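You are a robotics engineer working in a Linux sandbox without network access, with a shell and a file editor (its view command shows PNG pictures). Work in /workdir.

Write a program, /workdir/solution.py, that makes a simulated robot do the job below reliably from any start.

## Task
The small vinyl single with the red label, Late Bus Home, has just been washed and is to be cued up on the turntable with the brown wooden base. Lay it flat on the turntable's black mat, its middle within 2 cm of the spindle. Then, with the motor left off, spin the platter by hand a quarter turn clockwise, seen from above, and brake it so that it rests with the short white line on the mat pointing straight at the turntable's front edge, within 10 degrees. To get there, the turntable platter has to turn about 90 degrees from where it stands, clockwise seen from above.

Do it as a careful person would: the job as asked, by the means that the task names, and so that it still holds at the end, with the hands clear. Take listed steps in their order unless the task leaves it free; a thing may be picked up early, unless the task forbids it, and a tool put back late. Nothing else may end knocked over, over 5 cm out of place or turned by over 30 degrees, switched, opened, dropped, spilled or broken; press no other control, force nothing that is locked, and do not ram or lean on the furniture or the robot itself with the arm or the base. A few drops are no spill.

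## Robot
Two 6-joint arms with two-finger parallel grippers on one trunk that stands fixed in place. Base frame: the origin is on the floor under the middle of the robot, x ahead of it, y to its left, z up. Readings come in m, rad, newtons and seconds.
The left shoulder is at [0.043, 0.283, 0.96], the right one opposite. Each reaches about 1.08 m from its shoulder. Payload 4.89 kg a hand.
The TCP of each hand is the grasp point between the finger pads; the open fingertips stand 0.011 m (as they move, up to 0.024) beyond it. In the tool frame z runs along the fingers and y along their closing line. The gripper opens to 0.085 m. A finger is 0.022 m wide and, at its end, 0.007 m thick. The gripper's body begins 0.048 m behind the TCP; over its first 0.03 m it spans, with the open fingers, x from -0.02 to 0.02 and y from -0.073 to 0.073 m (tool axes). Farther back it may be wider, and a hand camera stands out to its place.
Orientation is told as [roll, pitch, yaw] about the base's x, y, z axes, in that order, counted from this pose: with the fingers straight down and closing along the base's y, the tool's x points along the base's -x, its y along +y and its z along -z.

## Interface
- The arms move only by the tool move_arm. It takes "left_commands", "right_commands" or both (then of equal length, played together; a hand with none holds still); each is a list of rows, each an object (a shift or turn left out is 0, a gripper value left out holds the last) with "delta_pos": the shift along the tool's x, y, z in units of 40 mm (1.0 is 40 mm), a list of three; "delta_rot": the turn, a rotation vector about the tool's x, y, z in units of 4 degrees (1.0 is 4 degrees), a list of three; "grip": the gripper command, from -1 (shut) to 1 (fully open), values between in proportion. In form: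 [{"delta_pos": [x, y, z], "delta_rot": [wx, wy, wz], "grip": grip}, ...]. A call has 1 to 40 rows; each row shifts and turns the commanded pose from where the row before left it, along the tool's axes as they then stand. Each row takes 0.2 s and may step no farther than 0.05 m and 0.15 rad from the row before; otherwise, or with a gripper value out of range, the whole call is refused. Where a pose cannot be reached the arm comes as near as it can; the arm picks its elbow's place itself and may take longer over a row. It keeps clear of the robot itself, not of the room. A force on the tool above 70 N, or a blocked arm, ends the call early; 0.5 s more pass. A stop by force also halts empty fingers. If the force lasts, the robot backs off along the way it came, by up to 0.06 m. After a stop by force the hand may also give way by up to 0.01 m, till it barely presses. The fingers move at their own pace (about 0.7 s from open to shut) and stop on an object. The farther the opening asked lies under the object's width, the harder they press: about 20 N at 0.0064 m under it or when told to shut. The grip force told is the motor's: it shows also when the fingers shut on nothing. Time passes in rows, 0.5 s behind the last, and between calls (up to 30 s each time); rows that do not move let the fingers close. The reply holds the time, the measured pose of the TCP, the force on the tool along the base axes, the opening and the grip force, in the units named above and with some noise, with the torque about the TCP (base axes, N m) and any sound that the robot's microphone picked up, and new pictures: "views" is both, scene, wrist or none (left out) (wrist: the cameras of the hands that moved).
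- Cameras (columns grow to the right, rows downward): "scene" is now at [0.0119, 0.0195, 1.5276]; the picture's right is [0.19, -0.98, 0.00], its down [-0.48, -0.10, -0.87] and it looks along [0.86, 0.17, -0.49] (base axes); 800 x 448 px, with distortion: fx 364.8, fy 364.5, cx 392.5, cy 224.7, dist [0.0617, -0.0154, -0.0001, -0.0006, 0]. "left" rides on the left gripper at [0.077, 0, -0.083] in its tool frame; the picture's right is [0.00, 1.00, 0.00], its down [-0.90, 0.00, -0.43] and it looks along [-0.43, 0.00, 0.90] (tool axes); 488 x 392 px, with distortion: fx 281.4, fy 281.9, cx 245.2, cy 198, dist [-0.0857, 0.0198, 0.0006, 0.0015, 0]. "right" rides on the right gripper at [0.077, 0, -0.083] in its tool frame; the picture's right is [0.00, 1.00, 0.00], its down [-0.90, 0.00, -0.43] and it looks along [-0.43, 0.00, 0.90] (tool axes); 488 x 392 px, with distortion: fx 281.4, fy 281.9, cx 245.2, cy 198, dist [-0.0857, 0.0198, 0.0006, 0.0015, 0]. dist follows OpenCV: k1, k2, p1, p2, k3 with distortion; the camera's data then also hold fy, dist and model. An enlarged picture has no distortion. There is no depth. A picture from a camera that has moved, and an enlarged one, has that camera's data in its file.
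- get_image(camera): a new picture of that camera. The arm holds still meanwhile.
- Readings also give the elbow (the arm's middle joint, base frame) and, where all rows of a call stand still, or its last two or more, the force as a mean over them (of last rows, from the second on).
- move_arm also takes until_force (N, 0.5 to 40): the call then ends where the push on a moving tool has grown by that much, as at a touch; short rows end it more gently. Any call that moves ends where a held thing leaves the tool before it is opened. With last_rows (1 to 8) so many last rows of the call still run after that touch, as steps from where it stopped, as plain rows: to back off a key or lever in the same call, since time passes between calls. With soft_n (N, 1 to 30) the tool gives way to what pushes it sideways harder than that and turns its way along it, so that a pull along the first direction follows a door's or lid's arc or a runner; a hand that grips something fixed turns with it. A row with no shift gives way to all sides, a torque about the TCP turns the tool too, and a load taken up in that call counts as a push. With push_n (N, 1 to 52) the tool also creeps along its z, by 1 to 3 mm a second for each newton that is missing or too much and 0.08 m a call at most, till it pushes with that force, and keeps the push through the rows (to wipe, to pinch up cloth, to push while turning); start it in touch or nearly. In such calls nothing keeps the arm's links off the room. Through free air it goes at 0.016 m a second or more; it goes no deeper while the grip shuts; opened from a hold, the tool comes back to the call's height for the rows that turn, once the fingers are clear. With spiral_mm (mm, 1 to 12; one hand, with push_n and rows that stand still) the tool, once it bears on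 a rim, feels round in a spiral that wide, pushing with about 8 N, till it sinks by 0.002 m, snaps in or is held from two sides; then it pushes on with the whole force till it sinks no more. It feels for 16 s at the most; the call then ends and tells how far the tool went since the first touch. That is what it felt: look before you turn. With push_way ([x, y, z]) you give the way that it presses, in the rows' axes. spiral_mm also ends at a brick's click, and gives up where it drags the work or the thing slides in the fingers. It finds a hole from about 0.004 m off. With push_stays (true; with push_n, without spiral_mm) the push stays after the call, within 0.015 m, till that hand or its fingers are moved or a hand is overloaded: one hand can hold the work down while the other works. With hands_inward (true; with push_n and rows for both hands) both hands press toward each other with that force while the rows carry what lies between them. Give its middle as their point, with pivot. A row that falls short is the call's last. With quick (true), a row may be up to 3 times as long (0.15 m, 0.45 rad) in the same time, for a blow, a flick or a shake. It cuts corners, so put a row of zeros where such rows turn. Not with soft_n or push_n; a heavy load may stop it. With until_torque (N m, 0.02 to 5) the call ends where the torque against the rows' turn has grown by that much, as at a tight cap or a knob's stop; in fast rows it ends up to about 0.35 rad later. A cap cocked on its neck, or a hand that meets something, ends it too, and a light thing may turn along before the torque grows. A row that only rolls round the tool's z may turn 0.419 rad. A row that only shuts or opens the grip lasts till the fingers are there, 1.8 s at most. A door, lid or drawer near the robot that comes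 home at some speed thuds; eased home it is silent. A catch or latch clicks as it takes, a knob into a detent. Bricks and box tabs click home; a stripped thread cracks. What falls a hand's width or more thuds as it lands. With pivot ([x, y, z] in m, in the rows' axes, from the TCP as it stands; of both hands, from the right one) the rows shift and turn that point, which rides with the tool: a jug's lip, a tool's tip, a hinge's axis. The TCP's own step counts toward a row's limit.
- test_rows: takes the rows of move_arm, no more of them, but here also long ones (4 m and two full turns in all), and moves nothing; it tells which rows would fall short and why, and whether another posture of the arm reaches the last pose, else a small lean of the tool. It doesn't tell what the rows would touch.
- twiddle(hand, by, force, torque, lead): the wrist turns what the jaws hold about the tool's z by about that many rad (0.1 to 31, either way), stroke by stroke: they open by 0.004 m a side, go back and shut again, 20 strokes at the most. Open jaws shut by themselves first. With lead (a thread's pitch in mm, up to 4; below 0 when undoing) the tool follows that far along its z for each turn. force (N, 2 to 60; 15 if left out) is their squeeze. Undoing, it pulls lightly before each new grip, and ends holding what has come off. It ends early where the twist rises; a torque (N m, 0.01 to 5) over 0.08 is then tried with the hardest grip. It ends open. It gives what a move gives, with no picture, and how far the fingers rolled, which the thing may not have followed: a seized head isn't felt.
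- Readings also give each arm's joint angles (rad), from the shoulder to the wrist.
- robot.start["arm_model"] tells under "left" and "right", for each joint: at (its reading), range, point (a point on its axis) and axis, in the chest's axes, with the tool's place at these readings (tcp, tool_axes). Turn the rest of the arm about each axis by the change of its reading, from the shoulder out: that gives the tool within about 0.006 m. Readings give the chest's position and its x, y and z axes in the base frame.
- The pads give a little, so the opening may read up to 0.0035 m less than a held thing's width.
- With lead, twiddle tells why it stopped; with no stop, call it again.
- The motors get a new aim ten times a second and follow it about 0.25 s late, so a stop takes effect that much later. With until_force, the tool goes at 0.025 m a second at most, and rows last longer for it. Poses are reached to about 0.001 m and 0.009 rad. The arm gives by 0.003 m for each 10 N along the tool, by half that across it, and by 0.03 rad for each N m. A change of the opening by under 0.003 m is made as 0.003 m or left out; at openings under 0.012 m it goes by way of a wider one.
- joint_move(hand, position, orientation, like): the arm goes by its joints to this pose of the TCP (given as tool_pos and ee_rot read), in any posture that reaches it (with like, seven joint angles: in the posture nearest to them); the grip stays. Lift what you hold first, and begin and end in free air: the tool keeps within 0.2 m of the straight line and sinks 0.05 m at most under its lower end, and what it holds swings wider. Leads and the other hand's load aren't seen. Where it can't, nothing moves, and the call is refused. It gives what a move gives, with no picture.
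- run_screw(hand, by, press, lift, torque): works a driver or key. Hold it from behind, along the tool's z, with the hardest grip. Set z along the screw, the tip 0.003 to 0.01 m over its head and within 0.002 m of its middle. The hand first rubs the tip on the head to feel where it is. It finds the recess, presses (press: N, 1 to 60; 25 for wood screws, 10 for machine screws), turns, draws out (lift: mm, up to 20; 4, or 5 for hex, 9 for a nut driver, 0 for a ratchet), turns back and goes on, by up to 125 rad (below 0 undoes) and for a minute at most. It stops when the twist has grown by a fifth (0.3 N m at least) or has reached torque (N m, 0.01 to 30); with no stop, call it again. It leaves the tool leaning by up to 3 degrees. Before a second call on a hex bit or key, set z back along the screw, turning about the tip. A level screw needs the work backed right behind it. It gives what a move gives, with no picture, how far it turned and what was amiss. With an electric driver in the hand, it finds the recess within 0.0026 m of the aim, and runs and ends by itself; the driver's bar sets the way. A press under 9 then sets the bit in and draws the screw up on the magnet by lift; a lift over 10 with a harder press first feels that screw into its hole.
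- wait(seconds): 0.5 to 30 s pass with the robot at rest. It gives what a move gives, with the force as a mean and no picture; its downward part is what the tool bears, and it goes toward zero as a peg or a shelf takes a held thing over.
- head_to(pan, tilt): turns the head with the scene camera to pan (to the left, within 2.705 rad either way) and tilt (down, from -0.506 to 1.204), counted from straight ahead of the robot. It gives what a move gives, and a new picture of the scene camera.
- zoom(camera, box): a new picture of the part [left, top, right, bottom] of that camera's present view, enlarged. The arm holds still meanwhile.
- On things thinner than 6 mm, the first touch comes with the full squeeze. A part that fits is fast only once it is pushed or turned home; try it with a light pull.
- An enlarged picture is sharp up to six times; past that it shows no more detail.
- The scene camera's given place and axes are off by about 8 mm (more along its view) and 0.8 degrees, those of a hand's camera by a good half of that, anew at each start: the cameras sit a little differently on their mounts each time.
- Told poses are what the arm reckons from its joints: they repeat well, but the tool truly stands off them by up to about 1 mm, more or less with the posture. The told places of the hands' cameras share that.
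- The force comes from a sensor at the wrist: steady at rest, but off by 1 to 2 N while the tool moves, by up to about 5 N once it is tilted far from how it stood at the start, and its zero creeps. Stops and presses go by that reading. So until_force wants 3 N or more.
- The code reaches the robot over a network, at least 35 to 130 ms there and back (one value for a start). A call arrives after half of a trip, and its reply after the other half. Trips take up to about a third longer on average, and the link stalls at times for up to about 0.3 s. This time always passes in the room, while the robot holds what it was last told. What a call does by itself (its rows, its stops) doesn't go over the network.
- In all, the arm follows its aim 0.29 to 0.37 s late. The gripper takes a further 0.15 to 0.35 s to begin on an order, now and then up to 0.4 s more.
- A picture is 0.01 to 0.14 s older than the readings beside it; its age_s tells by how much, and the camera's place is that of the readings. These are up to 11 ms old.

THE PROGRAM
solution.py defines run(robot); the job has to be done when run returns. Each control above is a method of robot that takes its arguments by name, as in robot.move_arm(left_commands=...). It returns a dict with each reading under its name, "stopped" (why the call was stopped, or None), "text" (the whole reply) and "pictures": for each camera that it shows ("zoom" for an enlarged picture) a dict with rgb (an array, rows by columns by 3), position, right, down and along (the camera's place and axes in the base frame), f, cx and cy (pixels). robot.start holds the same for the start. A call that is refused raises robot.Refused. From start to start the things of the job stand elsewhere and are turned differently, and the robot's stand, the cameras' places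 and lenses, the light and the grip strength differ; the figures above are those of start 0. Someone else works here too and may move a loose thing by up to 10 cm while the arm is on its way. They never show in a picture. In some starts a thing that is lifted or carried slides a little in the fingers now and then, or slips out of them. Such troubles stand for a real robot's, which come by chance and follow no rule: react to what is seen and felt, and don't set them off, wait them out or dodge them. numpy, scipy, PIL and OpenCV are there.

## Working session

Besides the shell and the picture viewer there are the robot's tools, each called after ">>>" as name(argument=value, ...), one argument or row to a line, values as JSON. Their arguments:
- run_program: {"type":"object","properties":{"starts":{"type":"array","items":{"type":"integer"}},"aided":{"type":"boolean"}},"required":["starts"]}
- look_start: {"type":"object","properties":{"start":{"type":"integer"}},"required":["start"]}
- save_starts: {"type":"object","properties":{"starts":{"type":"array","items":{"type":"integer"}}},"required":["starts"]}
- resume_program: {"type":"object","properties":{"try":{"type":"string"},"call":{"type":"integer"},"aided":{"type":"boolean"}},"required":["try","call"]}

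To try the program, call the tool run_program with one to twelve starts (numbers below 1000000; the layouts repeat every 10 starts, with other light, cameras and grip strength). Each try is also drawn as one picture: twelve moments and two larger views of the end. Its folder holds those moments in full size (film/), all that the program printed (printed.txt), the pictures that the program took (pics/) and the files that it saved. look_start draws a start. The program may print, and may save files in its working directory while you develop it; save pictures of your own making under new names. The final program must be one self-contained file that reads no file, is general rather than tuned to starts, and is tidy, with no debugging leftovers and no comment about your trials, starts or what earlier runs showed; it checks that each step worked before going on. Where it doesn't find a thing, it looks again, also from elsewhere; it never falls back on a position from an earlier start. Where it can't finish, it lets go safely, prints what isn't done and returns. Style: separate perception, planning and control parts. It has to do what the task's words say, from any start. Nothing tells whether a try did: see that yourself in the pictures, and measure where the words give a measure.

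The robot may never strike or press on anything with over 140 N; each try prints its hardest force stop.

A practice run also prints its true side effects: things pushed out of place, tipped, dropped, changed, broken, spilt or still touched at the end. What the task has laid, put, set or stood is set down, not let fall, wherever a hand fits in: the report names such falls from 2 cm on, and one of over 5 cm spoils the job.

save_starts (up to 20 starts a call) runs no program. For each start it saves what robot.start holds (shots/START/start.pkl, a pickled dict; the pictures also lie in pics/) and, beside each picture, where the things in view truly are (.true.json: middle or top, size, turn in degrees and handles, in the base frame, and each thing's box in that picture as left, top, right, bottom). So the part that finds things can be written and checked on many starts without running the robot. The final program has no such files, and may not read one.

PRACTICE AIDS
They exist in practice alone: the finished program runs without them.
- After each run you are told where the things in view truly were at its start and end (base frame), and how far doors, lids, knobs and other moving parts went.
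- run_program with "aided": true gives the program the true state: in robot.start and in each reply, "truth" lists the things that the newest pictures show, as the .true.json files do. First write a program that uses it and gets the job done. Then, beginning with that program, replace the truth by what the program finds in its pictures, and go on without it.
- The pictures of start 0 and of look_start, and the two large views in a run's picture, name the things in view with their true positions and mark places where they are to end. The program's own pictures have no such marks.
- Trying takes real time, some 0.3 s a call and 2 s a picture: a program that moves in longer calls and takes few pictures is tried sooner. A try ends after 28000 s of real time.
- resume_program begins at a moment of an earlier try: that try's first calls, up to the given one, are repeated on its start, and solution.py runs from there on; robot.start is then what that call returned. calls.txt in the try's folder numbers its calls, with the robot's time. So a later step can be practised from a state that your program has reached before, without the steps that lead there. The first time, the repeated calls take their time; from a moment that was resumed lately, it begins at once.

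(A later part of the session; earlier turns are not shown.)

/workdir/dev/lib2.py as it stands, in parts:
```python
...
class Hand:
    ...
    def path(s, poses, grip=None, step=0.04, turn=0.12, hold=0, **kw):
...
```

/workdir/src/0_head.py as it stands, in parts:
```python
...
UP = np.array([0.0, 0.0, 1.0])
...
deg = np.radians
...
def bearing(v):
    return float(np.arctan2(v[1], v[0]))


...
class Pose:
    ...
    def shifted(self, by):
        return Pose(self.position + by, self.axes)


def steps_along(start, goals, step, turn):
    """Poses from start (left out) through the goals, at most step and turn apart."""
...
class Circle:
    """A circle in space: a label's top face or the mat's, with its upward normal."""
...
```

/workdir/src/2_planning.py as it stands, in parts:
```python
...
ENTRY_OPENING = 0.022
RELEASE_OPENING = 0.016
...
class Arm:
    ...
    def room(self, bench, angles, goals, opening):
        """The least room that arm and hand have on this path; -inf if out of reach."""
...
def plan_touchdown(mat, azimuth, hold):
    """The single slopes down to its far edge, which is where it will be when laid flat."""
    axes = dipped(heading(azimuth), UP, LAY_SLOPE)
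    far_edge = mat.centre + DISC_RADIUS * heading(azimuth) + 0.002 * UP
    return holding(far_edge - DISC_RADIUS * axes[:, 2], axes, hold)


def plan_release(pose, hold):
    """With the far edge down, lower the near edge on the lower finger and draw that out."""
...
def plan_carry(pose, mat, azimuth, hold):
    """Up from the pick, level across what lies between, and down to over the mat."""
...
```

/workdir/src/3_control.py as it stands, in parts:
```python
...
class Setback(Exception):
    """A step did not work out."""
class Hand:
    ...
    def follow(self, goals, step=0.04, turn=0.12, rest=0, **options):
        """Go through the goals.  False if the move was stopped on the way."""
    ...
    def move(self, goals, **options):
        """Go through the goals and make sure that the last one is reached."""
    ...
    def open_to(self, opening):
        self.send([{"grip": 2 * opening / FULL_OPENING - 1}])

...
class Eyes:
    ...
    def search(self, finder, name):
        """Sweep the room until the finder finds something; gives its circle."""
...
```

```bash
cd /workdir && cat > dev/inject.py <<'EOF'


# ---------------- dev harness: forced faults -------------------------------------------
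import os, re, pickle, traceback
np.set_printoptions(precision=3, suppress=True, linewidth=200)
START = int(re.search(r'start(\d+)', os.getcwd()).group(1))
LOG = open('log.txt', 'w')
def log(*a): print(*a, file=LOG, flush=True)
class Spy:
    def __init__(s, robot): s._r = robot; s.start = robot.start; s.Refused = robot.Refused; s.truth = None
    def __getattr__(s, name):
        def call(**kw):
            r = getattr(s._r, name)(**kw)
            T = {t['name']: t for t in r.get('truth', [])[::-1]}
            vs = [t for t in r.get('truth', []) if t['name'] == 'vinyl single' and abs(t['centre'][2] - 0.821) > 0.002]
            v = vs[0] if vs else None; q = T.get('turntable platter'); s.truth = v or s.truth
            h = 'left' if 'left_commands' in kw else 'right' if 'right_commands' in kw else None
            fr = [f.name for f in traceback.extract_stack() if f.name not in ('call', 'send', 'run', '<module>', 'persist', '<lambda>')][-3:]
            log('/'.join(fr), r.get('time_s'), *( [h[0], r[h + '_tool_pos'], r[h + '_ft_force'], r[h + '_width']] if h else [name]), v and (v['centre'], v['tilt']), q and q['now'], (r.get('stopped') or '')[:70])
            return r
        return call
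FAULTS = eval(open('/workdir/dev/faults.txt').read()) if os.path.exists('/workdir/dev/faults.txt') else FAULT_TABLE
class Faulty(Job):
    fault = FAULTS.get(START); done = False
    def survey(self):
        super().survey()
        t = self.robot.truth
        log('SURVEY', self.label.centre, np.degrees(self.label.tilt).round(1), self.label.normal, 'truth', t and (t['centre'], t['tilt']), 'mat', self.mat.centre)
    def drop(self):
        self.left.open_to(0.05); self.robot.wait(seconds=1)
        self.left.follow([self.left.aim.shifted(-0.04 * self.left.aim.axes[:, 2])]); self.left.open_to(0.0)
        raise Setback('forced drop')
    def set_down(self):
        if self.done or not self.fault: return super().set_down()
        self.done = True; kind, arg = self.fault; hand = self.left
        rise, across, hover = plan_carry(hand.aim, self.mat, deg(-90), self.hold)
        if kind == 'drop':
            if arg >= 0: hand.move([rise], step=0.015)
            if arg > 0: hand.move([steps_along(rise, [across], 0.004, 1)[int(min(arg, 1) * 98)]], step=0.025)
            if arg > 1: hand.move([hover], step=0.012)
            self.drop()
        if kind == 'mislay':
            true = self.mat; self.mat = Circle(true.centre + [*arg, 0], UP)
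            hand.move(plan_carry(hand.aim, self.mat, deg(-90), self.hold), step=0.02)
            hand.move([plan_touchdown(self.mat, deg(-90), self.hold)], step=0.005)
            poses = plan_release(hand.aim, self.hold); hand.open_to(RELEASE_OPENING)
            hand.follow(poses[:2] + [poses[1].shifted([0, 0.03, 0])], step=0.004, turn=0.04, until_force=8)
            self.mat = true
        if kind == 'move':
            hand.move([hand.aim.shifted([*arg, 0.0])], step=0.01)
            self.drop()
        if kind == 'abort':
            hand.move([rise], step=0.015)
            hand.move([steps_along(rise, [across], 0.004, 1)[int(arg * 98)]], step=0.025)
            raise Setback('forced abort')
_choose = choose_pick
def choose_pick(arm, bench, angles, label):
    p = _choose(arm, bench, angles, label)
    pickle.dump((label.centre, label.normal, bench.blocks, angles), open('pick.pkl', 'wb'))
    log('PICK', p and (np.degrees(bearing(p.dive[0].axes[:, 2])).round(), np.degrees(np.arcsin(-p.dive[0].axes[2, 2])).round(), arm.room(bench, angles, p.poses, ENTRY_OPENING)))
    return p
_run, Job = run, Faulty
def run(robot):
    print('FAULT', Faulty.fault)
    spy = Spy(robot); _run(spy)
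    robot.head_to(pan=0.0, tilt=-0.5)
EOF
cat > dev/mk.sh <<'EOF'
#!/bin/sh
cd /workdir && printf '\nFAULT_TABLE = %s\n' "$1" > /tmp/ft.py && sed -i "s#^FAULTS = .*#FAULTS = FAULT_TABLE#" dev/inject.py && cat src/0_head.py src/1_perception.py src/2_planning.py src/3_control.py /tmp/ft.py dev/inject.py > solution.py && python3 -m py_compile solution.py
EOF
chmod +x dev/mk.sh; dev/mk.sh "{200:('drop',-1),201:('drop',0),202:('drop',.25),203:('drop',.5),204:('drop',.75),205:('drop',1),206:('drop',2),207:('mislay',(0,-.014)),208:('mislay',(.02,.02))}"
```

```text
(no output)
```

>>> run_program(
  starts=[200,201,202,203,204,205,206,207,208],
  aided=true,
)

```text
start 200: the program ran to its end; ended at 97 s after 61 calls; force stops 0; side effects: single red tipped; single red on the floor; single red was dropped, not set down; picture: runs/010_start200/film.png
truly, at the start (base frame, m): vinyl single middle [0.8, 0.22, 0.933], turned -180.0 degrees; turntable mat top [0.81, -0.18, 0.914], turned -90.0 degrees; turntable platter middle [0.81, -0.18, 0.906], turned to 0.0 degrees (shut 0.0, open 360.0); washer vacuum switch middle [0.675, 0.25, 0.922], turned to -7.0 degrees (shut -7.0, open 7.0); fluid pump button middle [0.678, 0.19, 0.923], slid to -0.0 (shut 0.0, open 0.008); washer motor switch middle [0.675, 0.31, 0.922], turned to -7.0 degrees (shut -7.0, open 7.0); duplicator rewind button middle [0.689, 0.41, 0.898], slid to -0.0 (shut 0.0, open 0.003); velvet lip middle [0.768, 0.085, 0.937], slid to -0.0 (shut 0.0, open 0.003); washer platter middle [0.8, 0.22, 0.926], turned to 0.0 degrees (shut 0.0, open 360.0); turntable motor switch middle [0.675, -0.04, 0.902], turned to -7.0 degrees (shut -7.0, open 7.0); copy start button middle [0.689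, 0.445, 0.898], slid to -0.0 (shut 0.0, open 0.003); turntable speed switch middle [0.675, -0.32, 0.902], turned to -7.0 degrees (shut -7.0, open 7.0); suction wand middle [0.819, 0.085, 0.947], turned to 0.0 degrees (shut 0.0, open 72.0); record washer middle [0.78, 0.19, 0.905], turned -90.0 degrees
truly, at the end (base frame, m): vinyl single middle [0.448, 0.33, 0.001], turned 180.0 degrees; turntable mat top [0.81, -0.18, 0.914], turned -90.0 degrees; turntable platter middle [0.81, -0.18, 0.906], turned to 0.0 degrees (shut 0.0, open 360.0); washer vacuum switch middle [0.675, 0.25, 0.922], turned to -7.0 degrees (shut -7.0, open 7.0); fluid pump button middle [0.678, 0.19, 0.923], slid to -0.0 (shut 0.0, open 0.008); record level knob middle [0.698, -0.545, 0.967], turned to 135.0 degrees (shut 0.0, open 270.0); washer platter middle [0.8, 0.22, 0.926], turned to 0.1 degrees (shut 0.0, open 360.0); record washer middle [0.78, 0.19, 0.905], turned -90.0 degrees; cassette duplicator middle [0.75, 0.52, 0.858], turned -90.0 degrees; tape machine rewind button middle [0.7, -0.665, 0.962], slid to -0.0 (shut 0.0, open 0.003); velvet lip middle [0.768, 0.085, 0.937], slid to -0.0 (shut 0.0, open 0.003); turntable speed switch middle [0.675, -0.32, 0.902], turned to -7.0 degrees (shut -7.0, open 7.0); tape machine fast forward button middle [0.7, -0.711, 0.962], slid to -0.0 (shut 0.0, open 0.003); turntable motor switch middle [0.675, -0.04, 0.902], turned to -7.0 degrees (shut -7.0, open 7.0); tape machine play button middle [0.7, -0.757, 0.962], slid to -0.0 (shut 0.0, open 0.003); suction wand middle [0.819, 0.085, 0.947], turned to 0.0 degrees (shut 0.0, open 72.0)
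truly, parts that move: turntable platter turns from 0 (shut) to 360 (open) degrees: 0 at the start, 0 to 0 on the way, 0 at the end; washer vacuum switch turns from -7 (shut) to 7 (open) degrees: -7 at the start, -7 to -7 on the way, -7 at the end; fluid pump button slides from 0 (shut) to 8 (open) mm: -0 at the start, -0 to -0 on the way, -0 at the end; washer motor switch turns from -7 (shut) to 7 (open) degrees: -7 at the start, -7 to -7 on the way, -7 at the end; duplicator rewind button slides from 0 (shut) to 3 (open) mm: -0 at the start, -0 to -0 on the way, -0 at the end; velvet lip slides from 0 (shut) to 3 (open) mm: -0 at the start, -0 to -0 on the way, -0 at the end; washer platter turns from 0 (shut) to 360 (open) degrees: 0 at the start, 0 to 0.1 on the way, 0.1 at the end; turntable motor switch turns from -7 (shut) to 7 (open) degrees: -7 at the start, -7 to -7 on the way, -7 at the end
FAULT ('drop', -1)
Setback: the single has slipped out of the fingers.
Setback: the single with the red label is not to be seen.
Setback: the left hand fell short of its goal.
Setback: the left hand fell short of its goal.
Setback: the left hand fell short of its goal.
Setback: the left hand fell short of its goal.
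Setback: the left hand fell short of its goal.
Setback: the left hand fell short of its goal.
The hands are not clear: the left hand fell short of its goal.
Not done: the single is not laid on the mat, and the platter is not turned.

start 201: the program ran to its end; ended at 145 s after 91 calls; force stops 0; side effects: none; picture: runs/010_start201/film.png
truly, at the start (base frame, m): vinyl single middle [0.8, 0.17, 0.933], turned 180.0 degrees; turntable mat top [0.81, -0.23, 0.914], turned -90.0 degrees; turntable platter middle [0.81, -0.23, 0.906], turned to 0.0 degrees (shut 0.0, open 360.0); washer vacuum switch middle [0.675, 0.2, 0.922], turned to -7.0 degrees (shut -7.0, open 7.0); fluid pump button middle [0.678, 0.14, 0.923], slid to -0.0 (shut 0.0, open 0.008); washer motor switch middle [0.675, 0.26, 0.922], turned to -7.0 degrees (shut -7.0, open 7.0); velvet lip middle [0.768, 0.035, 0.937], slid to -0.0 (shut 0.0, open 0.003); washer platter middle [0.8, 0.17, 0.926], turned to 0.0 degrees (shut 0.0, open 360.0); duplicator rewind button middle [0.689, 0.36, 0.898], slid to -0.0 (shut 0.0, open 0.003); copy start button middle [0.689, 0.395, 0.898], slid to -0.0 (shut 0.0, open 0.003); turntable speed switch middle [0.675, -0.37, 0.902], turned to -7.0 degrees (shut -7.0, open 7.0); record washer middle [0.78, 0.14, 0.905], turned -90.0 degrees; suction wand middle [0.819, 0.035, 0.947], turned to 0.0 degrees (shut 0.0, open 72.0); turntable motor switch middle [0.675, -0.09, 0.902], turned to -7.0 degrees (shut -7.0, open 7.0)
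truly, at the end (base frame, m): vinyl single middle [0.811, -0.231, 0.915], turned 98.0 degrees; turntable mat top [0.81, -0.23, 0.914], turned -179.0 degrees; turntable platter middle [0.81, -0.23, 0.906], turned to 89.0 degrees (shut 0.0, open 360.0); record level knob middle [0.698, -0.595, 0.967], turned to 135.0 degrees (shut 0.0, open 270.0); turntable speed switch middle [0.675, -0.37, 0.902], turned to -7.0 degrees (shut -7.0, open 7.0); tape machine rewind button middle [0.7, -0.715, 0.962], slid to -0.0 (shut 0.0, open 0.003); tape machine fast forward button middle [0.7, -0.761, 0.962], slid to -0.0 (shut 0.0, open 0.003)
truly, parts that move: turntable platter turns from 0 (shut) to 360 (open) degrees: 0 at the start, -0.1 to 89.1 on the way, 89 at the end; washer vacuum switch turns from -7 (shut) to 7 (open) degrees: -7 at the start, -7 to -7 on the way, -7 at the end; fluid pump button slides from 0 (shut) to 8 (open) mm: -0 at the start, -0 to -0 on the way, -0 at the end; washer motor switch turns from -7 (shut) to 7 (open) degrees: -7 at the start, -7 to -7 on the way, -7 at the end; velvet lip slides from 0 (shut) to 3 (open) mm: -0 at the start, -0 to 3 on the way, -0 at the end; washer platter turns from 0 (shut) to 360 (open) degrees: 0 at the start, 0 to 0 on the way, 0 at the end; duplicator rewind button slides from 0 (shut) to 3 (open) mm: -0 at the start, -0 to -0 on the way, -0 at the end; copy start button slides from 0 (shut) to 3 (open) mm: -0 at the start, -0 to -0 on the way, -0 at the end
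FAULT ('drop', 0)
Setback: forced drop.
Done: the single lies on the mat and the white line points at the front.

start 202: the program ran to its end; ended at 135 s after 93 calls; force stops 0; side effects: none; picture: runs/010_start202/film.png
truly, at the start (base frame, m): vinyl single middle [0.8, 0.22, 0.933], turned -180.0 degrees; turntable mat top [0.81, -0.18, 0.914], turned -90.0 degrees; turntable platter middle [0.81, -0.18, 0.906], turned to 0.0 degrees (shut 0.0, open 360.0); turntable motor switch middle [0.675, -0.04, 0.902], turned to -7.0 degrees (shut -7.0, open 7.0); turntable speed switch middle [0.675, -0.32, 0.902], turned to -7.0 degrees (shut -7.0, open 7.0); fluid pump button middle [0.678, 0.19, 0.923], slid to -0.0 (shut 0.0, open 0.008); washer vacuum switch middle [0.675, 0.25, 0.922], turned to -7.0 degrees (shut -7.0, open 7.0); washer motor switch middle [0.675, 0.31, 0.922], turned to -7.0 degrees (shut -7.0, open 7.0); velvet lip middle [0.768, 0.085, 0.937], slid to -0.0 (shut 0.0, open 0.003); washer platter middle [0.8, 0.22, 0.926], turned to 0.0 degrees (shut 0.0, open 360.0); duplicator rewind button middle [0.689, 0.41, 0.898], slid to -0.0 (shut 0.0, open 0.003); tone arm middle [0.84, -0.38, 0.948], turned to 9.0 degrees (shut 0.0, open 9.0); suction wand middle [0.819, 0.085, 0.947], turned to 0.0 degrees (shut 0.0, open 72.0); copy start button middle [0.689, 0.445, 0.898], slid to -0.0 (shut 0.0, open 0.003); record washer middle [0.78, 0.19, 0.905], turned -90.0 degrees; record level knob middle [0.698, -0.545, 0.967], turned to 135.0 degrees (shut 0.0, open 270.0)
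truly, at the end (base frame, m): vinyl single middle [0.811, -0.18, 0.915], turned 41.0 degrees; turntable mat top [0.81, -0.18, 0.914], turned -179.0 degrees; turntable platter middle [0.81, -0.18, 0.906], turned to 89.5 degrees (shut 0.0, open 360.0); tape machine rewind button middle [0.7, -0.665, 0.962], slid to -0.0 (shut 0.0, open 0.003); turntable speed switch middle [0.675, -0.32, 0.902], turned to -7.0 degrees (shut -7.0, open 7.0); tape machine fast forward button middle [0.7, -0.711, 0.962], slid to -0.0 (shut 0.0, open 0.003); tape machine play button middle [0.7, -0.757, 0.962], slid to -0.0 (shut 0.0, open 0.003)
truly, parts that move: turntable platter turns from 0 (shut) to 360 (open) degrees: 0 at the start, 0 to 89.8 on the way, 89.5 at the end; turntable motor switch turns from -7 (shut) to 7 (open) degrees: -7 at the start, -7 to -7 on the way, -7 at the end; turntable speed switch turns from -7 (shut) to 7 (open) degrees: -7 at the start, -7 to -7 on the way, -7 at the end; fluid pump button slides from 0 (shut) to 8 (open) mm: -0 at the start, -0 to -0 on the way, -0 at the end; washer vacuum switch turns from -7 (shut) to 7 (open) degrees: -7 at the start, -7 to -7 on the way, -7 at the end; washer motor switch turns from -7 (shut) to 7 (open) degrees: -7 at the start, -7 to -7 on the way, -7 at the end; velvet lip slides from 0 (shut) to 3 (open) mm: -0 at the start, -0 to -0 on the way, -0 at the end; washer platter turns from 0 (shut) to 360 (open) degrees: 0 at the start, 0 to 0 on the way, 0 at the end
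FAULT ('drop', 0.25)
Setback: forced drop.
Done: the single lies on the mat and the white line points at the front.

start 203: the program ran to its end; ended at 142 s after 92 calls; force stops 0; side effects: none; picture: runs/010_start203/film.png
truly, at the start (base frame, m): vinyl single middle [0.8, 0.22, 0.933], turned 180.0 degrees; turntable mat top [0.81, -0.18, 0.914], turned -90.0 degrees; turntable platter middle [0.81, -0.18, 0.906], turned to 0.0 degrees (shut 0.0, open 360.0); turntable speed switch middle [0.675, -0.32, 0.902], turned to -7.0 degrees (shut -7.0, open 7.0); washer vacuum switch middle [0.675, 0.25, 0.922], turned to -7.0 degrees (shut -7.0, open 7.0); washer motor switch middle [0.675, 0.31, 0.922], turned to -7.0 degrees (shut -7.0, open 7.0); fluid pump button middle [0.678, 0.19, 0.923], slid to -0.0 (shut 0.0, open 0.008); tone arm middle [0.84, -0.38, 0.948], turned to 9.0 degrees (shut 0.0, open 9.0); record level knob middle [0.698, -0.545, 0.967], turned to 135.0 degrees (shut 0.0, open 270.0); turntable motor switch middle [0.675, -0.04, 0.902], turned to -7.0 degrees (shut -7.0, open 7.0); duplicator rewind button middle [0.689, 0.41, 0.898], slid to -0.0 (shut 0.0, open 0.003); reel tape machine left meter needle middle [0.755, -0.537, 0.962], turned to -0.0 degrees (shut 0.0, open 80.0); copy start button middle [0.689, 0.445, 0.898], slid to -0.0 (shut 0.0, open 0.003); washer platter middle [0.8, 0.22, 0.926], turned to 0.0 degrees (shut 0.0, open 360.0); velvet lip middle [0.768, 0.085, 0.937], slid to -0.0 (shut 0.0, open 0.003); tone arm pivot middle [0.92, -0.38, 0.937], turned to 0.0 degrees (shut 0.0, open 48.0)
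truly, at the end (base frame, m): vinyl single middle [0.81, -0.179, 0.915], turned 94.0 degrees; turntable mat top [0.81, -0.18, 0.914], turned -179.0 degrees; turntable platter middle [0.81, -0.18, 0.906], turned to 89.4 degrees (shut 0.0, open 360.0); tape machine rewind button middle [0.7, -0.665, 0.962], slid to -0.0 (shut 0.0, open 0.003); turntable speed switch middle [0.675, -0.32, 0.902], turned to -7.0 degrees (shut -7.0, open 7.0); tape machine fast forward button middle [0.7, -0.711, 0.962], slid to -0.0 (shut 0.0, open 0.003); tape machine play button middle [0.7, -0.757, 0.962], slid to -0.0 (shut 0.0, open 0.003)
truly, parts that move: turntable platter turns from 0 (shut) to 360 (open) degrees: 0 at the start, 0 to 89.7 on the way, 89.4 at the end; turntable speed switch turns from -7 (shut) to 7 (open) degrees: -7 at the start, -7 to -7 on the way, -7 at the end; washer vacuum switch turns from -7 (shut) to 7 (open) degrees: -7 at the start, -7 to -7 on the way, -7 at the end; washer motor switch turns from -7 (shut) to 7 (open) degrees: -7 at the start, -7 to -7 on the way, -7 at the end; fluid pump button slides from 0 (shut) to 8 (open) mm: -0 at the start, -0 to -0 on the way, -0 at the end; tone arm turns from 0 (shut) to 9 (open) degrees: 9 at the start, 9 to 9 on the way, 9 at the end; record level knob turns from 0 (shut) to 270 (open) degrees: 135 at the start, 135 to 135 on the way, 135 at the end; turntable motor switch turns from -7 (shut) to 7 (open) degrees: -7 at the start, -7 to -7 on the way, -7 at the end
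FAULT ('drop', 0.5)
Setback: forced drop.
Done: the single lies on the mat and the white line points at the front.

start 204: the program ran to its end; ended at 197 s after 136 calls; force stops 0; side effects: single red doesn't lie flat; picture: runs/010_start204/film.png
truly, at the start (base frame, m): vinyl single middle [0.8, 0.22, 0.933], turned 180.0 degrees; turntable mat top [0.81, -0.18, 0.914], turned -90.0 degrees; turntable platter middle [0.81, -0.18, 0.906], turned to 0.0 degrees (shut 0.0, open 360.0); washer vacuum switch middle [0.675, 0.25, 0.922], turned to -7.0 degrees (shut -7.0, open 7.0); fluid pump button middle [0.678, 0.19, 0.923], slid to -0.0 (shut 0.0, open 0.008); washer motor switch middle [0.675, 0.31, 0.922], turned to -7.0 degrees (shut -7.0, open 7.0); turntable speed switch middle [0.675, -0.32, 0.902], turned to -7.0 degrees (shut -7.0, open 7.0); duplicator rewind button middle [0.689, 0.41, 0.898], slid to -0.0 (shut 0.0, open 0.003); turntable motor switch middle [0.675, -0.04, 0.902], turned to -7.0 degrees (shut -7.0, open 7.0); velvet lip middle [0.768, 0.085, 0.937], slid to -0.0 (shut 0.0, open 0.003); washer platter middle [0.8, 0.22, 0.926], turned to 0.0 degrees (shut 0.0, open 360.0); copy start button middle [0.689, 0.445, 0.898], slid to -0.0 (shut 0.0, open 0.003); record level knob middle [0.698, -0.545, 0.967], turned to 135.0 degrees (shut 0.0, open 270.0); suction wand middle [0.819, 0.085, 0.947], turned to 0.0 degrees (shut 0.0, open 72.0); record washer middle [0.78, 0.19, 0.905], turned -90.0 degrees; tone arm middle [0.84, -0.38, 0.948], turned to 9.0 degrees (shut 0.0, open 9.0)
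truly, at the end (base frame, m): vinyl single middle [0.807, -0.041, 0.913], turned 176.0 degrees; turntable mat top [0.81, -0.18, 0.914], turned -90.0 degrees; turntable platter middle [0.81, -0.18, 0.906], turned to -0.0 degrees (shut 0.0, open 360.0); record level knob middle [0.698, -0.545, 0.967], turned to 135.0 degrees (shut 0.0, open 270.0); turntable speed switch middle [0.675, -0.32, 0.902], turned to -7.0 degrees (shut -7.0, open 7.0); tape machine play button middle [0.7, -0.757, 0.962], slid to -0.0 (shut 0.0, open 0.003)
truly, parts that move: turntable platter turns from 0 (shut) to 360 (open) degrees: 0 at the start, 0 to 0 on the way, -0 at the end; washer vacuum switch turns from -7 (shut) to 7 (open) degrees: -7 at the start, -7 to -7 on the way, -7 at the end; fluid pump button slides from 0 (shut) to 8 (open) mm: -0 at the start, -0 to -0 on the way, -0 at the end; washer motor switch turns from -7 (shut) to 7 (open) degrees: -7 at the start, -7 to -7 on the way, -7 at the end; turntable speed switch turns from -7 (shut) to 7 (open) degrees: -7 at the start, -7 to -7 on the way, -7 at the end; duplicator rewind button slides from 0 (shut) to 3 (open) mm: -0 at the start, -0 to -0 on the way, -0 at the end; turntable motor switch turns from -7 (shut) to 7 (open) degrees: -7 at the start, -7 to -7 on the way, -7 at the end; velvet lip slides from 0 (shut) to 3 (open) mm: -0 at the start, -0 to -0 on the way, -0 at the end
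FAULT ('drop', 0.75)
Setback: forced drop.
Setback: the hand's camera does not get to see the single.
Setback: the hand's camera does not get to see the single.
Setback: the hand's camera does not get to see the single.
Setback: the hand's camera does not get to see the single.
Setback: the hand's camera does not get to see the single.
Setback: the hand's camera does not get to see the single.
Setback: the hand's camera does not get to see the single.
Not done: the single is not laid on the mat, and the platter is not turned.

start 205: the program ran to its end; ended at 127 s after 81 calls; force stops 0; side effects: single red was dropped, not set down; vinyl single was let fall 9 cm into its place; picture: runs/010_start205/film.png
truly, at the start (base frame, m): vinyl single middle [0.8, 0.22, 0.933], turned 180.0 degrees; turntable mat top [0.81, -0.18, 0.914], turned -90.0 degrees; turntable platter middle [0.81, -0.18, 0.906], turned to 0.0 degrees (shut 0.0, open 360.0); washer vacuum switch middle [0.675, 0.25, 0.922], turned to -7.0 degrees (shut -7.0, open 7.0); fluid pump button middle [0.678, 0.19, 0.923], slid to -0.0 (shut 0.0, open 0.008); washer motor switch middle [0.675, 0.31, 0.922], turned to -7.0 degrees (shut -7.0, open 7.0); velvet lip middle [0.768, 0.085, 0.937], slid to -0.0 (shut 0.0, open 0.003); duplicator rewind button middle [0.689, 0.41, 0.898], slid to -0.0 (shut 0.0, open 0.003); washer platter middle [0.8, 0.22, 0.926], turned to 0.0 degrees (shut 0.0, open 360.0); turntable speed switch middle [0.675, -0.32, 0.902], turned to -7.0 degrees (shut -7.0, open 7.0); turntable motor switch middle [0.675, -0.04, 0.902], turned to -7.0 degrees (shut -7.0, open 7.0); copy start button middle [0.689, 0.445, 0.898], slid to -0.0 (shut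 0.0, open 0.003); record washer middle [0.78, 0.19, 0.905], turned -90.0 degrees; suction wand middle [0.819, 0.085, 0.947], turned to 0.0 degrees (shut 0.0, open 72.0); tone arm middle [0.84, -0.38, 0.948], turned to 9.0 degrees (shut 0.0, open 9.0)
truly, at the end (base frame, m): vinyl single middle [0.812, -0.181, 0.915], turned 91.0 degrees; turntable mat top [0.81, -0.18, 0.914], turned 180.0 degrees; turntable platter middle [0.81, -0.18, 0.906], turned to 90.1 degrees (shut 0.0, open 360.0); record level knob middle [0.698, -0.545, 0.967], turned to 135.0 degrees (shut 0.0, open 270.0); tape machine rewind button middle [0.7, -0.665, 0.962], slid to -0.0 (shut 0.0, open 0.003); turntable speed switch middle [0.675, -0.32, 0.902], turned to -7.0 degrees (shut -7.0, open 7.0); tape machine fast forward button middle [0.7, -0.711, 0.962], slid to -0.0 (shut 0.0, open 0.003); tape machine play button middle [0.7, -0.757, 0.962], slid to -0.0 (shut 0.0, open 0.003)
truly, parts that move: turntable platter turns from 0 (shut) to 360 (open) degrees: 0 at the start, -0.1 to 90.6 on the way, 90.1 at the end; washer vacuum switch turns from -7 (shut) to 7 (open) degrees: -7 at the start, -7 to -7 on the way, -7 at the end; fluid pump button slides from 0 (shut) to 8 (open) mm: -0 at the start, -0 to -0 on the way, -0 at the end; washer motor switch turns from -7 (shut) to 7 (open) degrees: -7 at the start, -7 to -7 on the way, -7 at the end; velvet lip slides from 0 (shut) to 3 (open) mm: -0 at the start, -0 to -0 on the way, -0 at the end; duplicator rewind button slides from 0 (shut) to 3 (open) mm: -0 at the start, -0 to -0 on the way, -0 at the end; washer platter turns from 0 (shut) to 360 (open) degrees: 0 at the start, 0 to 0.1 on the way, 0.1 at the end; turntable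 speed switch turns from -7 (shut) to 7 (open) degrees: -7 at the start, -7 to -7 on the way, -7 at the end
FAULT ('drop', 1)
Setback: forced drop.
Done: the single lies on the mat and the white line points at the front.

start 206: the program ran to its end; ended at 202 s after 144 calls; force stops 0; side effects: single red doesn't lie flat; picture: runs/010_start206/film.png
truly, at the start (base frame, m): vinyl single middle [0.8, 0.22, 0.933], turned 180.0 degrees; turntable mat top [0.81, -0.18, 0.914], turned -90.0 degrees; turntable platter middle [0.81, -0.18, 0.906], turned to 0.0 degrees (shut 0.0, open 360.0); fluid pump button middle [0.678, 0.19, 0.923], slid to -0.0 (shut 0.0, open 0.008); washer vacuum switch middle [0.675, 0.25, 0.922], turned to -7.0 degrees (shut -7.0, open 7.0); washer motor switch middle [0.675, 0.31, 0.922], turned to -7.0 degrees (shut -7.0, open 7.0); turntable motor switch middle [0.675, -0.04, 0.902], turned to -7.0 degrees (shut -7.0, open 7.0); turntable speed switch middle [0.675, -0.32, 0.902], turned to -7.0 degrees (shut -7.0, open 7.0); velvet lip middle [0.768, 0.085, 0.937], slid to -0.0 (shut 0.0, open 0.003); washer platter middle [0.8, 0.22, 0.926], turned to 0.0 degrees (shut 0.0, open 360.0); suction wand middle [0.819, 0.085, 0.947], turned to 0.0 degrees (shut 0.0, open 72.0); duplicator rewind button middle [0.689, 0.41, 0.898], slid to -0.0 (shut 0.0, open 0.003); record washer middle [0.78, 0.19, 0.905], turned -90.0 degrees; copy start button middle [0.689, 0.445, 0.898], slid to -0.0 (shut 0.0, open 0.003); tone arm middle [0.84, -0.38, 0.948], turned to 9.0 degrees (shut 0.0, open 9.0)
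truly, at the end (base frame, m): vinyl single middle [0.81, -0.167, 0.927], turned 180.0 degrees; turntable mat top [0.81, -0.18, 0.914], turned -90.0 degrees; turntable platter middle [0.81, -0.18, 0.906], turned to 0.0 degrees (shut 0.0, open 360.0); record level knob middle [0.698, -0.545, 0.967], turned to 135.0 degrees (shut 0.0, open 270.0); turntable speed switch middle [0.675, -0.32, 0.902], turned to -7.0 degrees (shut -7.0, open 7.0); tape machine play button middle [0.7, -0.757, 0.962], slid to -0.0 (shut 0.0, open 0.003)
truly, parts that move: turntable platter turns from 0 (shut) to 360 (open) degrees: 0 at the start, 0 to 0 on the way, 0 at the end; fluid pump button slides from 0 (shut) to 8 (open) mm: -0 at the start, -0 to -0 on the way, -0 at the end; washer vacuum switch turns from -7 (shut) to 7 (open) degrees: -7 at the start, -7 to -7 on the way, -7 at the end; washer motor switch turns from -7 (shut) to 7 (open) degrees: -7 at the start, -7 to -7 on the way, -7 at the end; turntable motor switch turns from -7 (shut) to 7 (open) degrees: -7 at the start, -7 to -7 on the way, -7 at the end; turntable speed switch turns from -7 (shut) to 7 (open) degrees: -7 at the start, -7 to -7 on the way, -7 at the end; velvet lip slides from 0 (shut) to 3 (open) mm: -0 at the start, -0 to -0 on the way, -0 at the end; washer platter turns from 0 (shut) to 360 (open) degrees: 0 at the start, 0 to 0.1 on the way, 0.1 at the end
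FAULT ('drop', 2)
Setback: forced drop.
Setback: the hand's camera does not get to see the single.
Setback: the hand's camera does not get to see the single.
Setback: the hand's camera does not get to see the single.
Setback: the hand's camera does not get to see the single.
Setback: the hand's camera does not get to see the single.
Setback: the hand's camera does not get to see the single.
Setback: the hand's camera does not get to see the single.
Not done: the single is not laid on the mat, and the platter is not turned.

start 207: the program ran to its end; ended at 134 s after 83 calls; force stops 0; side effects: none; picture: runs/010_start207/film.png
truly, at the start (base frame, m): vinyl single middle [0.8, 0.17, 0.933], turned 180.0 degrees; turntable mat top [0.81, -0.23, 0.914], turned -90.0 degrees; turntable platter middle [0.81, -0.23, 0.906], turned to 0.0 degrees (shut 0.0, open 360.0); washer vacuum switch middle [0.675, 0.2, 0.922], turned to -7.0 degrees (shut -7.0, open 7.0); fluid pump button middle [0.678, 0.14, 0.923], slid to -0.0 (shut 0.0, open 0.008); washer motor switch middle [0.675, 0.26, 0.922], turned to -7.0 degrees (shut -7.0, open 7.0); duplicator rewind button middle [0.689, 0.36, 0.898], slid to -0.0 (shut 0.0, open 0.003); turntable motor switch middle [0.675, -0.09, 0.902], turned to -7.0 degrees (shut -7.0, open 7.0); washer platter middle [0.8, 0.17, 0.926], turned to 0.0 degrees (shut 0.0, open 360.0); turntable speed switch middle [0.675, -0.37, 0.902], turned to -7.0 degrees (shut -7.0, open 7.0); velvet lip middle [0.768, 0.035, 0.937], slid to -0.0 (shut 0.0, open 0.003); copy start button middle [0.689, 0.395, 0.898], slid to -0.0 (shut 0.0, open 0.003); record washer middle [0.78, 0.14, 0.905], turned -90.0 degrees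; suction wand middle [0.819, 0.035, 0.947], turned to 0.0 degrees (shut 0.0, open 72.0)
truly, at the end (base frame, m): vinyl single middle [0.811, -0.231, 0.915], turned 90.0 degrees; turntable mat top [0.81, -0.23, 0.914], turned -180.0 degrees; turntable platter middle [0.81, -0.23, 0.906], turned to 89.6 degrees (shut 0.0, open 360.0); record level knob middle [0.698, -0.595, 0.967], turned to 135.0 degrees (shut 0.0, open 270.0); turntable speed switch middle [0.675, -0.37, 0.902], turned to -7.0 degrees (shut -7.0, open 7.0); tape machine rewind button middle [0.7, -0.715, 0.962], slid to -0.0 (shut 0.0, open 0.003); tape machine fast forward button middle [0.7, -0.761, 0.962], slid to -0.0 (shut 0.0, open 0.003)
truly, parts that move: turntable platter turns from 0 (shut) to 360 (open) degrees: 0 at the start, -0.1 to 89.8 on the way, 89.6 at the end; washer vacuum switch turns from -7 (shut) to 7 (open) degrees: -7 at the start, -7 to -7 on the way, -7 at the end; fluid pump button slides from 0 (shut) to 8 (open) mm: -0 at the start, -0 to -0 on the way, -0 at the end; washer motor switch turns from -7 (shut) to 7 (open) degrees: -7 at the start, -7 to -7 on the way, -7 at the end; duplicator rewind button slides from 0 (shut) to 3 (open) mm: -0 at the start, -0 to -0 on the way, -0 at the end; turntable motor switch turns from -7 (shut) to 7 (open) degrees: -7 at the start, -7 to -7 on the way, -7 at the end; washer platter turns from 0 (shut) to 360 (open) degrees: 0 at the start, 0 to 0.1 on the way, 0.1 at the end; turntable speed switch turns from -7 (shut) to 7 (open) degrees: -7 at the start, -7 to -7 on the way, -7 at the end
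FAULT ('mislay', (0, -0.014))
Setback: the single does not lie flat round the spindle.
Done: the single lies on the mat and the white line points at the front.

start 208: the program ran to its end; ended at 214 s after 145 calls; force stops 0; side effects: single red doesn't lie flat; picture: runs/010_start208/film.png
truly, at the start (base frame, m): vinyl single middle [0.85, 0.17, 0.933], turned 180.0 degrees; turntable mat top [0.86, -0.23, 0.914], turned -90.0 degrees; turntable platter middle [0.86, -0.23, 0.906], turned to 0.0 degrees (shut 0.0, open 360.0); turntable speed switch middle [0.725, -0.37, 0.902], turned to -7.0 degrees (shut -7.0, open 7.0); turntable motor switch middle [0.725, -0.09, 0.902], turned to -7.0 degrees (shut -7.0, open 7.0); fluid pump button middle [0.728, 0.14, 0.923], slid to -0.0 (shut 0.0, open 0.008); washer vacuum switch middle [0.725, 0.2, 0.922], turned to -7.0 degrees (shut -7.0, open 7.0); washer motor switch middle [0.725, 0.26, 0.922], turned to -7.0 degrees (shut -7.0, open 7.0); record level knob middle [0.748, -0.595, 0.967], turned to 135.0 degrees (shut 0.0, open 270.0); tone arm middle [0.89, -0.43, 0.948], turned to 9.0 degrees (shut 0.0, open 9.0)
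truly, at the end (base frame, m): vinyl single middle [0.879, -0.214, 0.927], turned -179.0 degrees; turntable mat top [0.86, -0.23, 0.914], turned -90.0 degrees; turntable platter middle [0.86, -0.23, 0.906], turned to 0.1 degrees (shut 0.0, open 360.0); record level knob middle [0.748, -0.595, 0.967], turned to 135.0 degrees (shut 0.0, open 270.0); turntable speed switch middle [0.725, -0.37, 0.902], turned to -7.0 degrees (shut -7.0, open 7.0)
truly, parts that move: turntable platter turns from 0 (shut) to 360 (open) degrees: 0 at the start, 0 to 0.2 on the way, 0.1 at the end; turntable speed switch turns from -7 (shut) to 7 (open) degrees: -7 at the start, -7 to -7 on the way, -7 at the end; turntable motor switch turns from -7 (shut) to 7 (open) degrees: -7 at the start, -7 to -7 on the way, -7 at the end; fluid pump button slides from 0 (shut) to 8 (open) mm: -0 at the start, -0 to -0 on the way, -0 at the end; washer vacuum switch turns from -7 (shut) to 7 (open) degrees: -7 at the start, -7 to -7 on the way, -7 at the end; washer motor switch turns from -7 (shut) to 7 (open) degrees: -7 at the start, -7 to -7 on the way, -7 at the end; record level knob turns from 0 (shut) to 270 (open) degrees: 135 at the start, 135 to 135 on the way, 135 at the end; tone arm turns from 0 (shut) to 9 (open) degrees: 9 at the start, 9 to 9 on the way, 9 at the end
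FAULT ('mislay', (0.02, 0.02))
Setback: the left hand fell short of its goal.
Setback: the hand's camera does not get to see the single.
Setback: the hand's camera does not get to see the single.
Setback: the hand's camera does not get to see the single.
Setback: the hand's camera does not get to see the single.
Setback: the hand's camera does not get to see the single.
Setback: the hand's camera does not get to see the single.
Setback: the hand's camera does not get to see the single.
Not done: the single is not laid on the mat, and the platter is not turned.
```

```bash
cd /workdir && cp dev/v1_solution.py solution.py; grep -n "" runs/010_start200/log.txt | sed -n '26,70p' | cut -c1-190; echo; grep -n "" runs/010_start208/log.txt | sed -n '28,58p' | cut -c1-170; grep -h -E "SURVEY|PICK" runs/010_start20[12357]/log.txt
```

```text
26:pick/move/follow 34.1 l [0.8006, 0.2908, 0.9607] [2.3, -0.3, -1.2] 0.0224 ([0.8, 0.216, 0.939], 9) 0.0 
27:lay_single/pick/open_to 35.6 l [0.8003, 0.2898, 0.9609] [2.4, -0.8, 0.8] 0.0025 ([0.8, 0.214, 0.942], 14) 0.0 
28:pick/move/follow 36.9 l [0.8005, 0.2901, 0.991] [2.5, 0.4, -1.4] 0.0072 ([0.799, 0.217, 0.96], 24) 0.0 
29:park/move/follow 38.7 l [0.8003, 0.3386, 1.003] [2.1, -0.1, -1.1] 0.0025 ([0.799, 0.262, 0.984], 14) 0.0 
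30:park/move/follow 42.4 l [0.4496, 0.4799, 1.1992] [0.6, -0.2, -0.3] 0.0025 ([0.449, 0.481, 1.109], 90) 0.0 
31:park/move/follow 43.4 r [0.4496, -0.4795, 1.2006] [-0.4, 0.2, -1.0] 0.0851 ([0.449, 0.481, 1.109], 91) 0.0 
32:survey/search/turn 44.4 head_to ([0.449, 0.481, 1.109], 91) 0.0 
33:survey/search/zoom None zoom ([0.449, 0.481, 1.109], 91) 0.0 
34:survey/search/turn 45.9 head_to ([0.449, 0.481, 1.109], 91) 0.0 
35:survey/search/zoom None zoom ([0.449, 0.481, 1.109], 91) 0.0 
36:survey/search/turn 47.7 head_to ([0.449, 0.481, 1.109], 91) 0.0 
37:survey/search/zoom None zoom ([0.449, 0.481, 1.109], 91) 0.0 
38:survey/search/turn 49.2 head_to ([0.449, 0.481, 1.109], 91) 0.0 
39:survey/search/zoom None zoom ([0.449, 0.481, 1.109], 91) 0.0 
40:survey/search/turn 51.1 head_to ([0.449, 0.481, 1.109], 91) 0.0 
41:survey/search/zoom None zoom ([0.449, 0.481, 1.109], 91) 0.0 
42:survey/search/turn 53.5 head_to ([0.449, 0.481, 1.109], 91) 0.0 
43:survey/search/zoom None zoom ([0.449, 0.481, 1.109], 91) 0.0 
44:_run_code/let_go/follow 62.3 l [0.4501, 0.4799, 1.0509] [0.6, -0.5, -0.5] 0.0025 ([0.45, 0.481, 0.961], 91) 0.0 
45:let_go/release/open_to 63.6 l [0.4501, 0.4799, 1.0509] [0.8, -0.5, 0.0] 0.016 ([0.448, 0.338, 0.024], 167) 0.0 
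46:let_go/release/follow 72.4 l [0.4499, 0.4033, 0.9983] [0.8, -0.3, 0.5] 0.016 ([0.448, 0.33, 0.001], 180) 0.0 
47:let_go/release/follow 80.5 l [0.454, 0.3584, 0.9588] [0.3, -1.4, 1.4] 0.016 ([0.448, 0.33, 0.001], 180) 0.0 
48:let_go/release/follow 82.2 l [0.4487, 0.35, 0.951] [0.3, -1.4, 2.1] 0.016 ([0.448, 0.33, 0.001], 180) 0.0 
49:park/move/follow 83.2 l [0.4475, 0.3468, 0.9538] [0.8, -0.8, 1.7] 0.016 ([0.448, 0.33, 0.001], 180) 0.0 
50:park/move/follow 84.1 l [0.4478, 0.3469, 0.9535] [1.0, -0.9, 1.7] 0.016 ([0.448, 0.33, 0.001], 180) 0.0 
51:park/move/follow 85.1 l [0.4474, 0.3444, 0.9565] [0.8, -1.5, 1.5] 0.016 ([0.448, 0.33, 0.001], 180) 0.0 
52:park/move/follow 86.0 l [0.447, 0.3416, 0.9585] [0.3, -1.4, 1.1] 0.016 ([0.448, 0.33, 0.001], 180) 0.0 
53:park/move/follow 87.0 l [0.446, 0.3397, 0.9616] [0.9, -0.9, 1.5] 0.016 ([0.448, 0.33, 0.001], 180) 0.0 
54:park/move/follow 87.9 l [0.4459, 0.3365, 0.9636] [0.5, -1.4, 1.0] 0.016 ([0.448, 0.33, 0.001], 180) 0.0 
55:park/move/follow 88.8 l [0.4455, 0.3338, 0.967] [0.8, -0.8, 1.1] 0.016 ([0.448, 0.33, 0.001], 180) 0.0 
56:park/move/follow 89.8 l [0.4442, 0.3316, 0.9688] [0.5, -1.4, 1.5] 0.016 ([0.448, 0.33, 0.001], 180) 0.0 
57:park/move/follow 90.7 l [0.4439, 0.3289, 0.9721] [0.3, -1.4, 1.6] 0.016 ([0.448, 0.33, 0.001], 180) 0.0 
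58:park/move/follow 91.7 l [0.4427, 0.3269, 0.9741] [0.5, -0.8, 1.9] 0.016 ([0.448, 0.33, 0.001], 180) 0.0 
59:park/move/follow 92.6 l [0.4428, 0.3239, 0.9775] [1.3, -0.8, 1.5] 0.016 ([0.448, 0.33, 0.001], 180) 0.0 
60:park/move/follow 93.5 l [0.4414, 0.3218, 0.9792] [1.1, -1.2, 1.4] 0.016 ([0.448, 0.33, 0.001], 180) 0.0 
61:park/move/follow 94.5 l [0.4407, 0.319, 0.9827] [0.5, -1.6, 1.0] 0.016 ([0.448, 0.33, 0.001], 180) 0.0 
62:park/move/follow 95.4 l [0.4405, 0.3173, 0.9851] [0.7, -1.7, 1.3] 0.016 ([0.448, 0.33, 0.001], 180) 0.0 

28:pick/move/follow 36.9 l [0.8509, 0.2391, 0.9914] [-2.6, -0.5, -2.2] 0.0024 ([0.85, 0.163, 0.972], 14) 0.0 
29:inspect/close_up/zoom None zoom ([0.85, 0.164, 0.972], 14) 0.0 
30:set_down/move/follow 43.0 l [0.8806, -0.1475, 1.0048] [-1.8, 0.7, -1.9] 0.0024 ([0.88, -0.219, 0.971], 25) 0.0 
31:set_down/move/follow 44.7 l [0.8806, -0.1475, 0.985] [-2.4, 0.7, 0.0] 0.0024 ([0.88, -0.219, 0.952], 25) 0.2 
32:lay_single/set_down/open_to 45.8 l [0.8806, -0.1475, 0.9848] [-1.3, 0.5, -1.5] 0.016 ([0.88, -0.218, 0.948], 22) 0.1 
33:lay_single/set_down/follow 50.2 l [0.8808, -0.0944, 0.9596] [-1.7, 0.8, -0.9] 0.016 ([0.879, -0.214, 0.927], 8) 0.1 
34:park/move/follow 51.9 l [0.8785, -0.0599, 0.986] [-3.8, -12.8, -2.2] 0.0148 ([0.879, -0.214, 0.927], 8) 0.1 
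35:park/move/follow 52.9 l [0.8834, -0.046, 0.9908] [-2.9, -0.7, 0.9] 0.0156 ([0.879, -0.214, 0.927], 8) 0.1 
36:park/move/follow 54.6 l [0.8833, -0.0058, 1.0183] [-2.0, 0.4, -0.9] 0.016 ([0.879, -0.214, 0.927], 8) 0.1 
37:park/move/follow 59.4 l [0.4515, 0.4807, 1.1996] [-0.9, 0.1, 0.2] 0.016 ([0.879, -0.214, 0.927], 8) 0.1 
38:park/move/follow 60.3 r [0.4501, -0.4795, 1.2] [0.4, 0.1, 0.1] 0.0852 ([0.879, -0.214, 0.927], 8) 0.1 
39:survey/search/turn 61.4 head_to ([0.879, -0.214, 0.927], 8) 0.1 
40:survey/search/zoom None zoom ([0.879, -0.214, 0.927], 8) 0.1 
41:inspect/close_up/zoom None zoom ([0.879, -0.214, 0.927], 8) 0.1 
42:inspect/close_up/zoom None zoom ([0.879, -0.214, 0.927], 8) 0.1 
43:inspect/close_up/zoom None zoom ([0.879, -0.214, 0.927], 8) 0.1 
44:survey/survey/open_to 64.3 l [0.452, 0.4811, 1.1997] [-0.6, 0.1, 0.5] 0.0852 ([0.879, -0.214, 0.927], 8) 0.1 
45:survey/move/follow 69.1 l [0.7108, -0.1446, 1.1177] [-0.9, -0.1, -0.5] 0.0852 ([0.879, -0.214, 0.927], 8) 0.1 
46:survey/survey/from_hand None get_image ([0.879, -0.214, 0.927], 8) 0.1 
47:survey/move/follow 72.4 l [0.7787, -0.0774, 1.1162] [-0.9, 0.5, -0.3] 0.0852 ([0.879, -0.214, 0.927], 8) 0.1 
48:survey/survey/from_hand None get_image ([0.879, -0.214, 0.927], 8) 0.1 
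49:survey/move/follow 74.3 l [0.8353, -0.1255, 1.0682] [-1.2, 0.5, -0.2] 0.0852 ([0.879, -0.214, 0.927], 8) 0.1 
50:survey/survey/from_hand None get_image ([0.879, -0.214, 0.927], 8) 0.1 
51:park/move/follow 76.2 l [0.8205, -0.1007, 1.1093] [-1.1, 0.0, -0.6] 0.0852 ([0.879, -0.214, 0.927], 8) 0.1 
52:park/move/follow 81.3 l [0.4513, 0.4803, 1.1991] [0.3, 0.1, 0.6] 0.0852 ([0.879, -0.214, 0.927], 8) 0.1 
53:park/move/follow 82.2 r [0.45, -0.4795, 1.2] [0.5, -0.2, -0.1] 0.0852 ([0.879, -0.214, 0.927], 8) 0.1 
54:survey/search/turn 83.3 head_to ([0.879, -0.214, 0.927], 8) 0.1 
55:survey/search/zoom None zoom ([0.879, -0.214, 0.927], 8) 0.1 
56:inspect/close_up/zoom None zoom ([0.879, -0.214, 0.927], 8) 0.1 
57:inspect/close_up/zoom None zoom ([0.879, -0.214, 0.927], 8) 0.1 
58:inspect/close_up/zoom None zoom ([0.879, -0.214, 0.927], 8) 0.1 
SURVEY [0.799 0.169 0.934] 0.1 [0.002 0.001 1.   ] truth ([0.8, 0.17, 0.933], 0) mat [ 0.808 -0.231  0.914]
PICK (np.float64(-90.0), np.float64(25.0), np.float64(0.00282580305532365))
SURVEY [0.799 0.123 0.939] 13.8 [ 0.004 -0.238  0.971] truth ([0.8, 0.125, 0.938], 14) mat [ 0.808 -0.231  0.914]
PICK (np.float64(-90.0), np.float64(46.0), np.float64(0.0022206801962590932))
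SURVEY [0.8   0.22  0.934] 0.0 [-0. -0.  1.] truth ([0.8, 0.22, 0.933], 0) mat [ 0.81  -0.18   0.914]
PICK (np.float64(-90.0), np.float64(25.0), np.float64(0.002966267626332897))
SURVEY [0.743 0.025 0.931] 23.3 [-0.049 -0.392  0.919] truth ([0.743, 0.026, 0.931], 23) mat [ 0.81  -0.18   0.913]
PICK (np.float64(-52.0), np.float64(43.0), np.float64(0.0045015413361514595))
SURVEY [0.8   0.218 0.934] 0.0 [-0.  0.  1.] truth ([0.8, 0.22, 0.933], 0) mat [ 0.809 -0.181  0.914]
PICK (np.float64(-90.0), np.float64(25.0), np.float64(0.0029088994340489283))
SURVEY [0.798 0.03  0.943] 31.8 [-0.236 -0.472  0.85 ] truth ([0.798, 0.032, 0.943], 32) mat [ 0.809 -0.181  0.914]
PICK (np.float64(-80.0), np.float64(53.0), np.float64(0.00478156243672867))
SURVEY [0.8   0.219 0.934] 0.2 [0.003 0.    1.   ] truth ([0.8, 0.22, 0.933], 0) mat [ 0.81  -0.18   0.913]
PICK (np.float64(-90.0), np.float64(25.0), np.float64(0.00286295763866784))
SURVEY [ 0.811 -0.205  0.927] 7.4 [ 0.005 -0.129  0.992] truth ([0.811, -0.205, 0.927], 8) mat [ 0.81  -0.181  0.913]
SURVEY [0.8   0.17  0.934] 0.0 [-0.001 -0.001  1.   ] truth ([0.8, 0.17, 0.933], 0) mat [ 0.809 -0.229  0.914]
PICK (np.float64(-90.0), np.float64(25.0), np.float64(0.0029803663873847475))
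SURVEY [ 0.811 -0.242  0.927] 7.5 [-0.    -0.13   0.991] truth ([0.81, -0.242, 0.927], 8) mat [ 0.81  -0.23   0.914]
```

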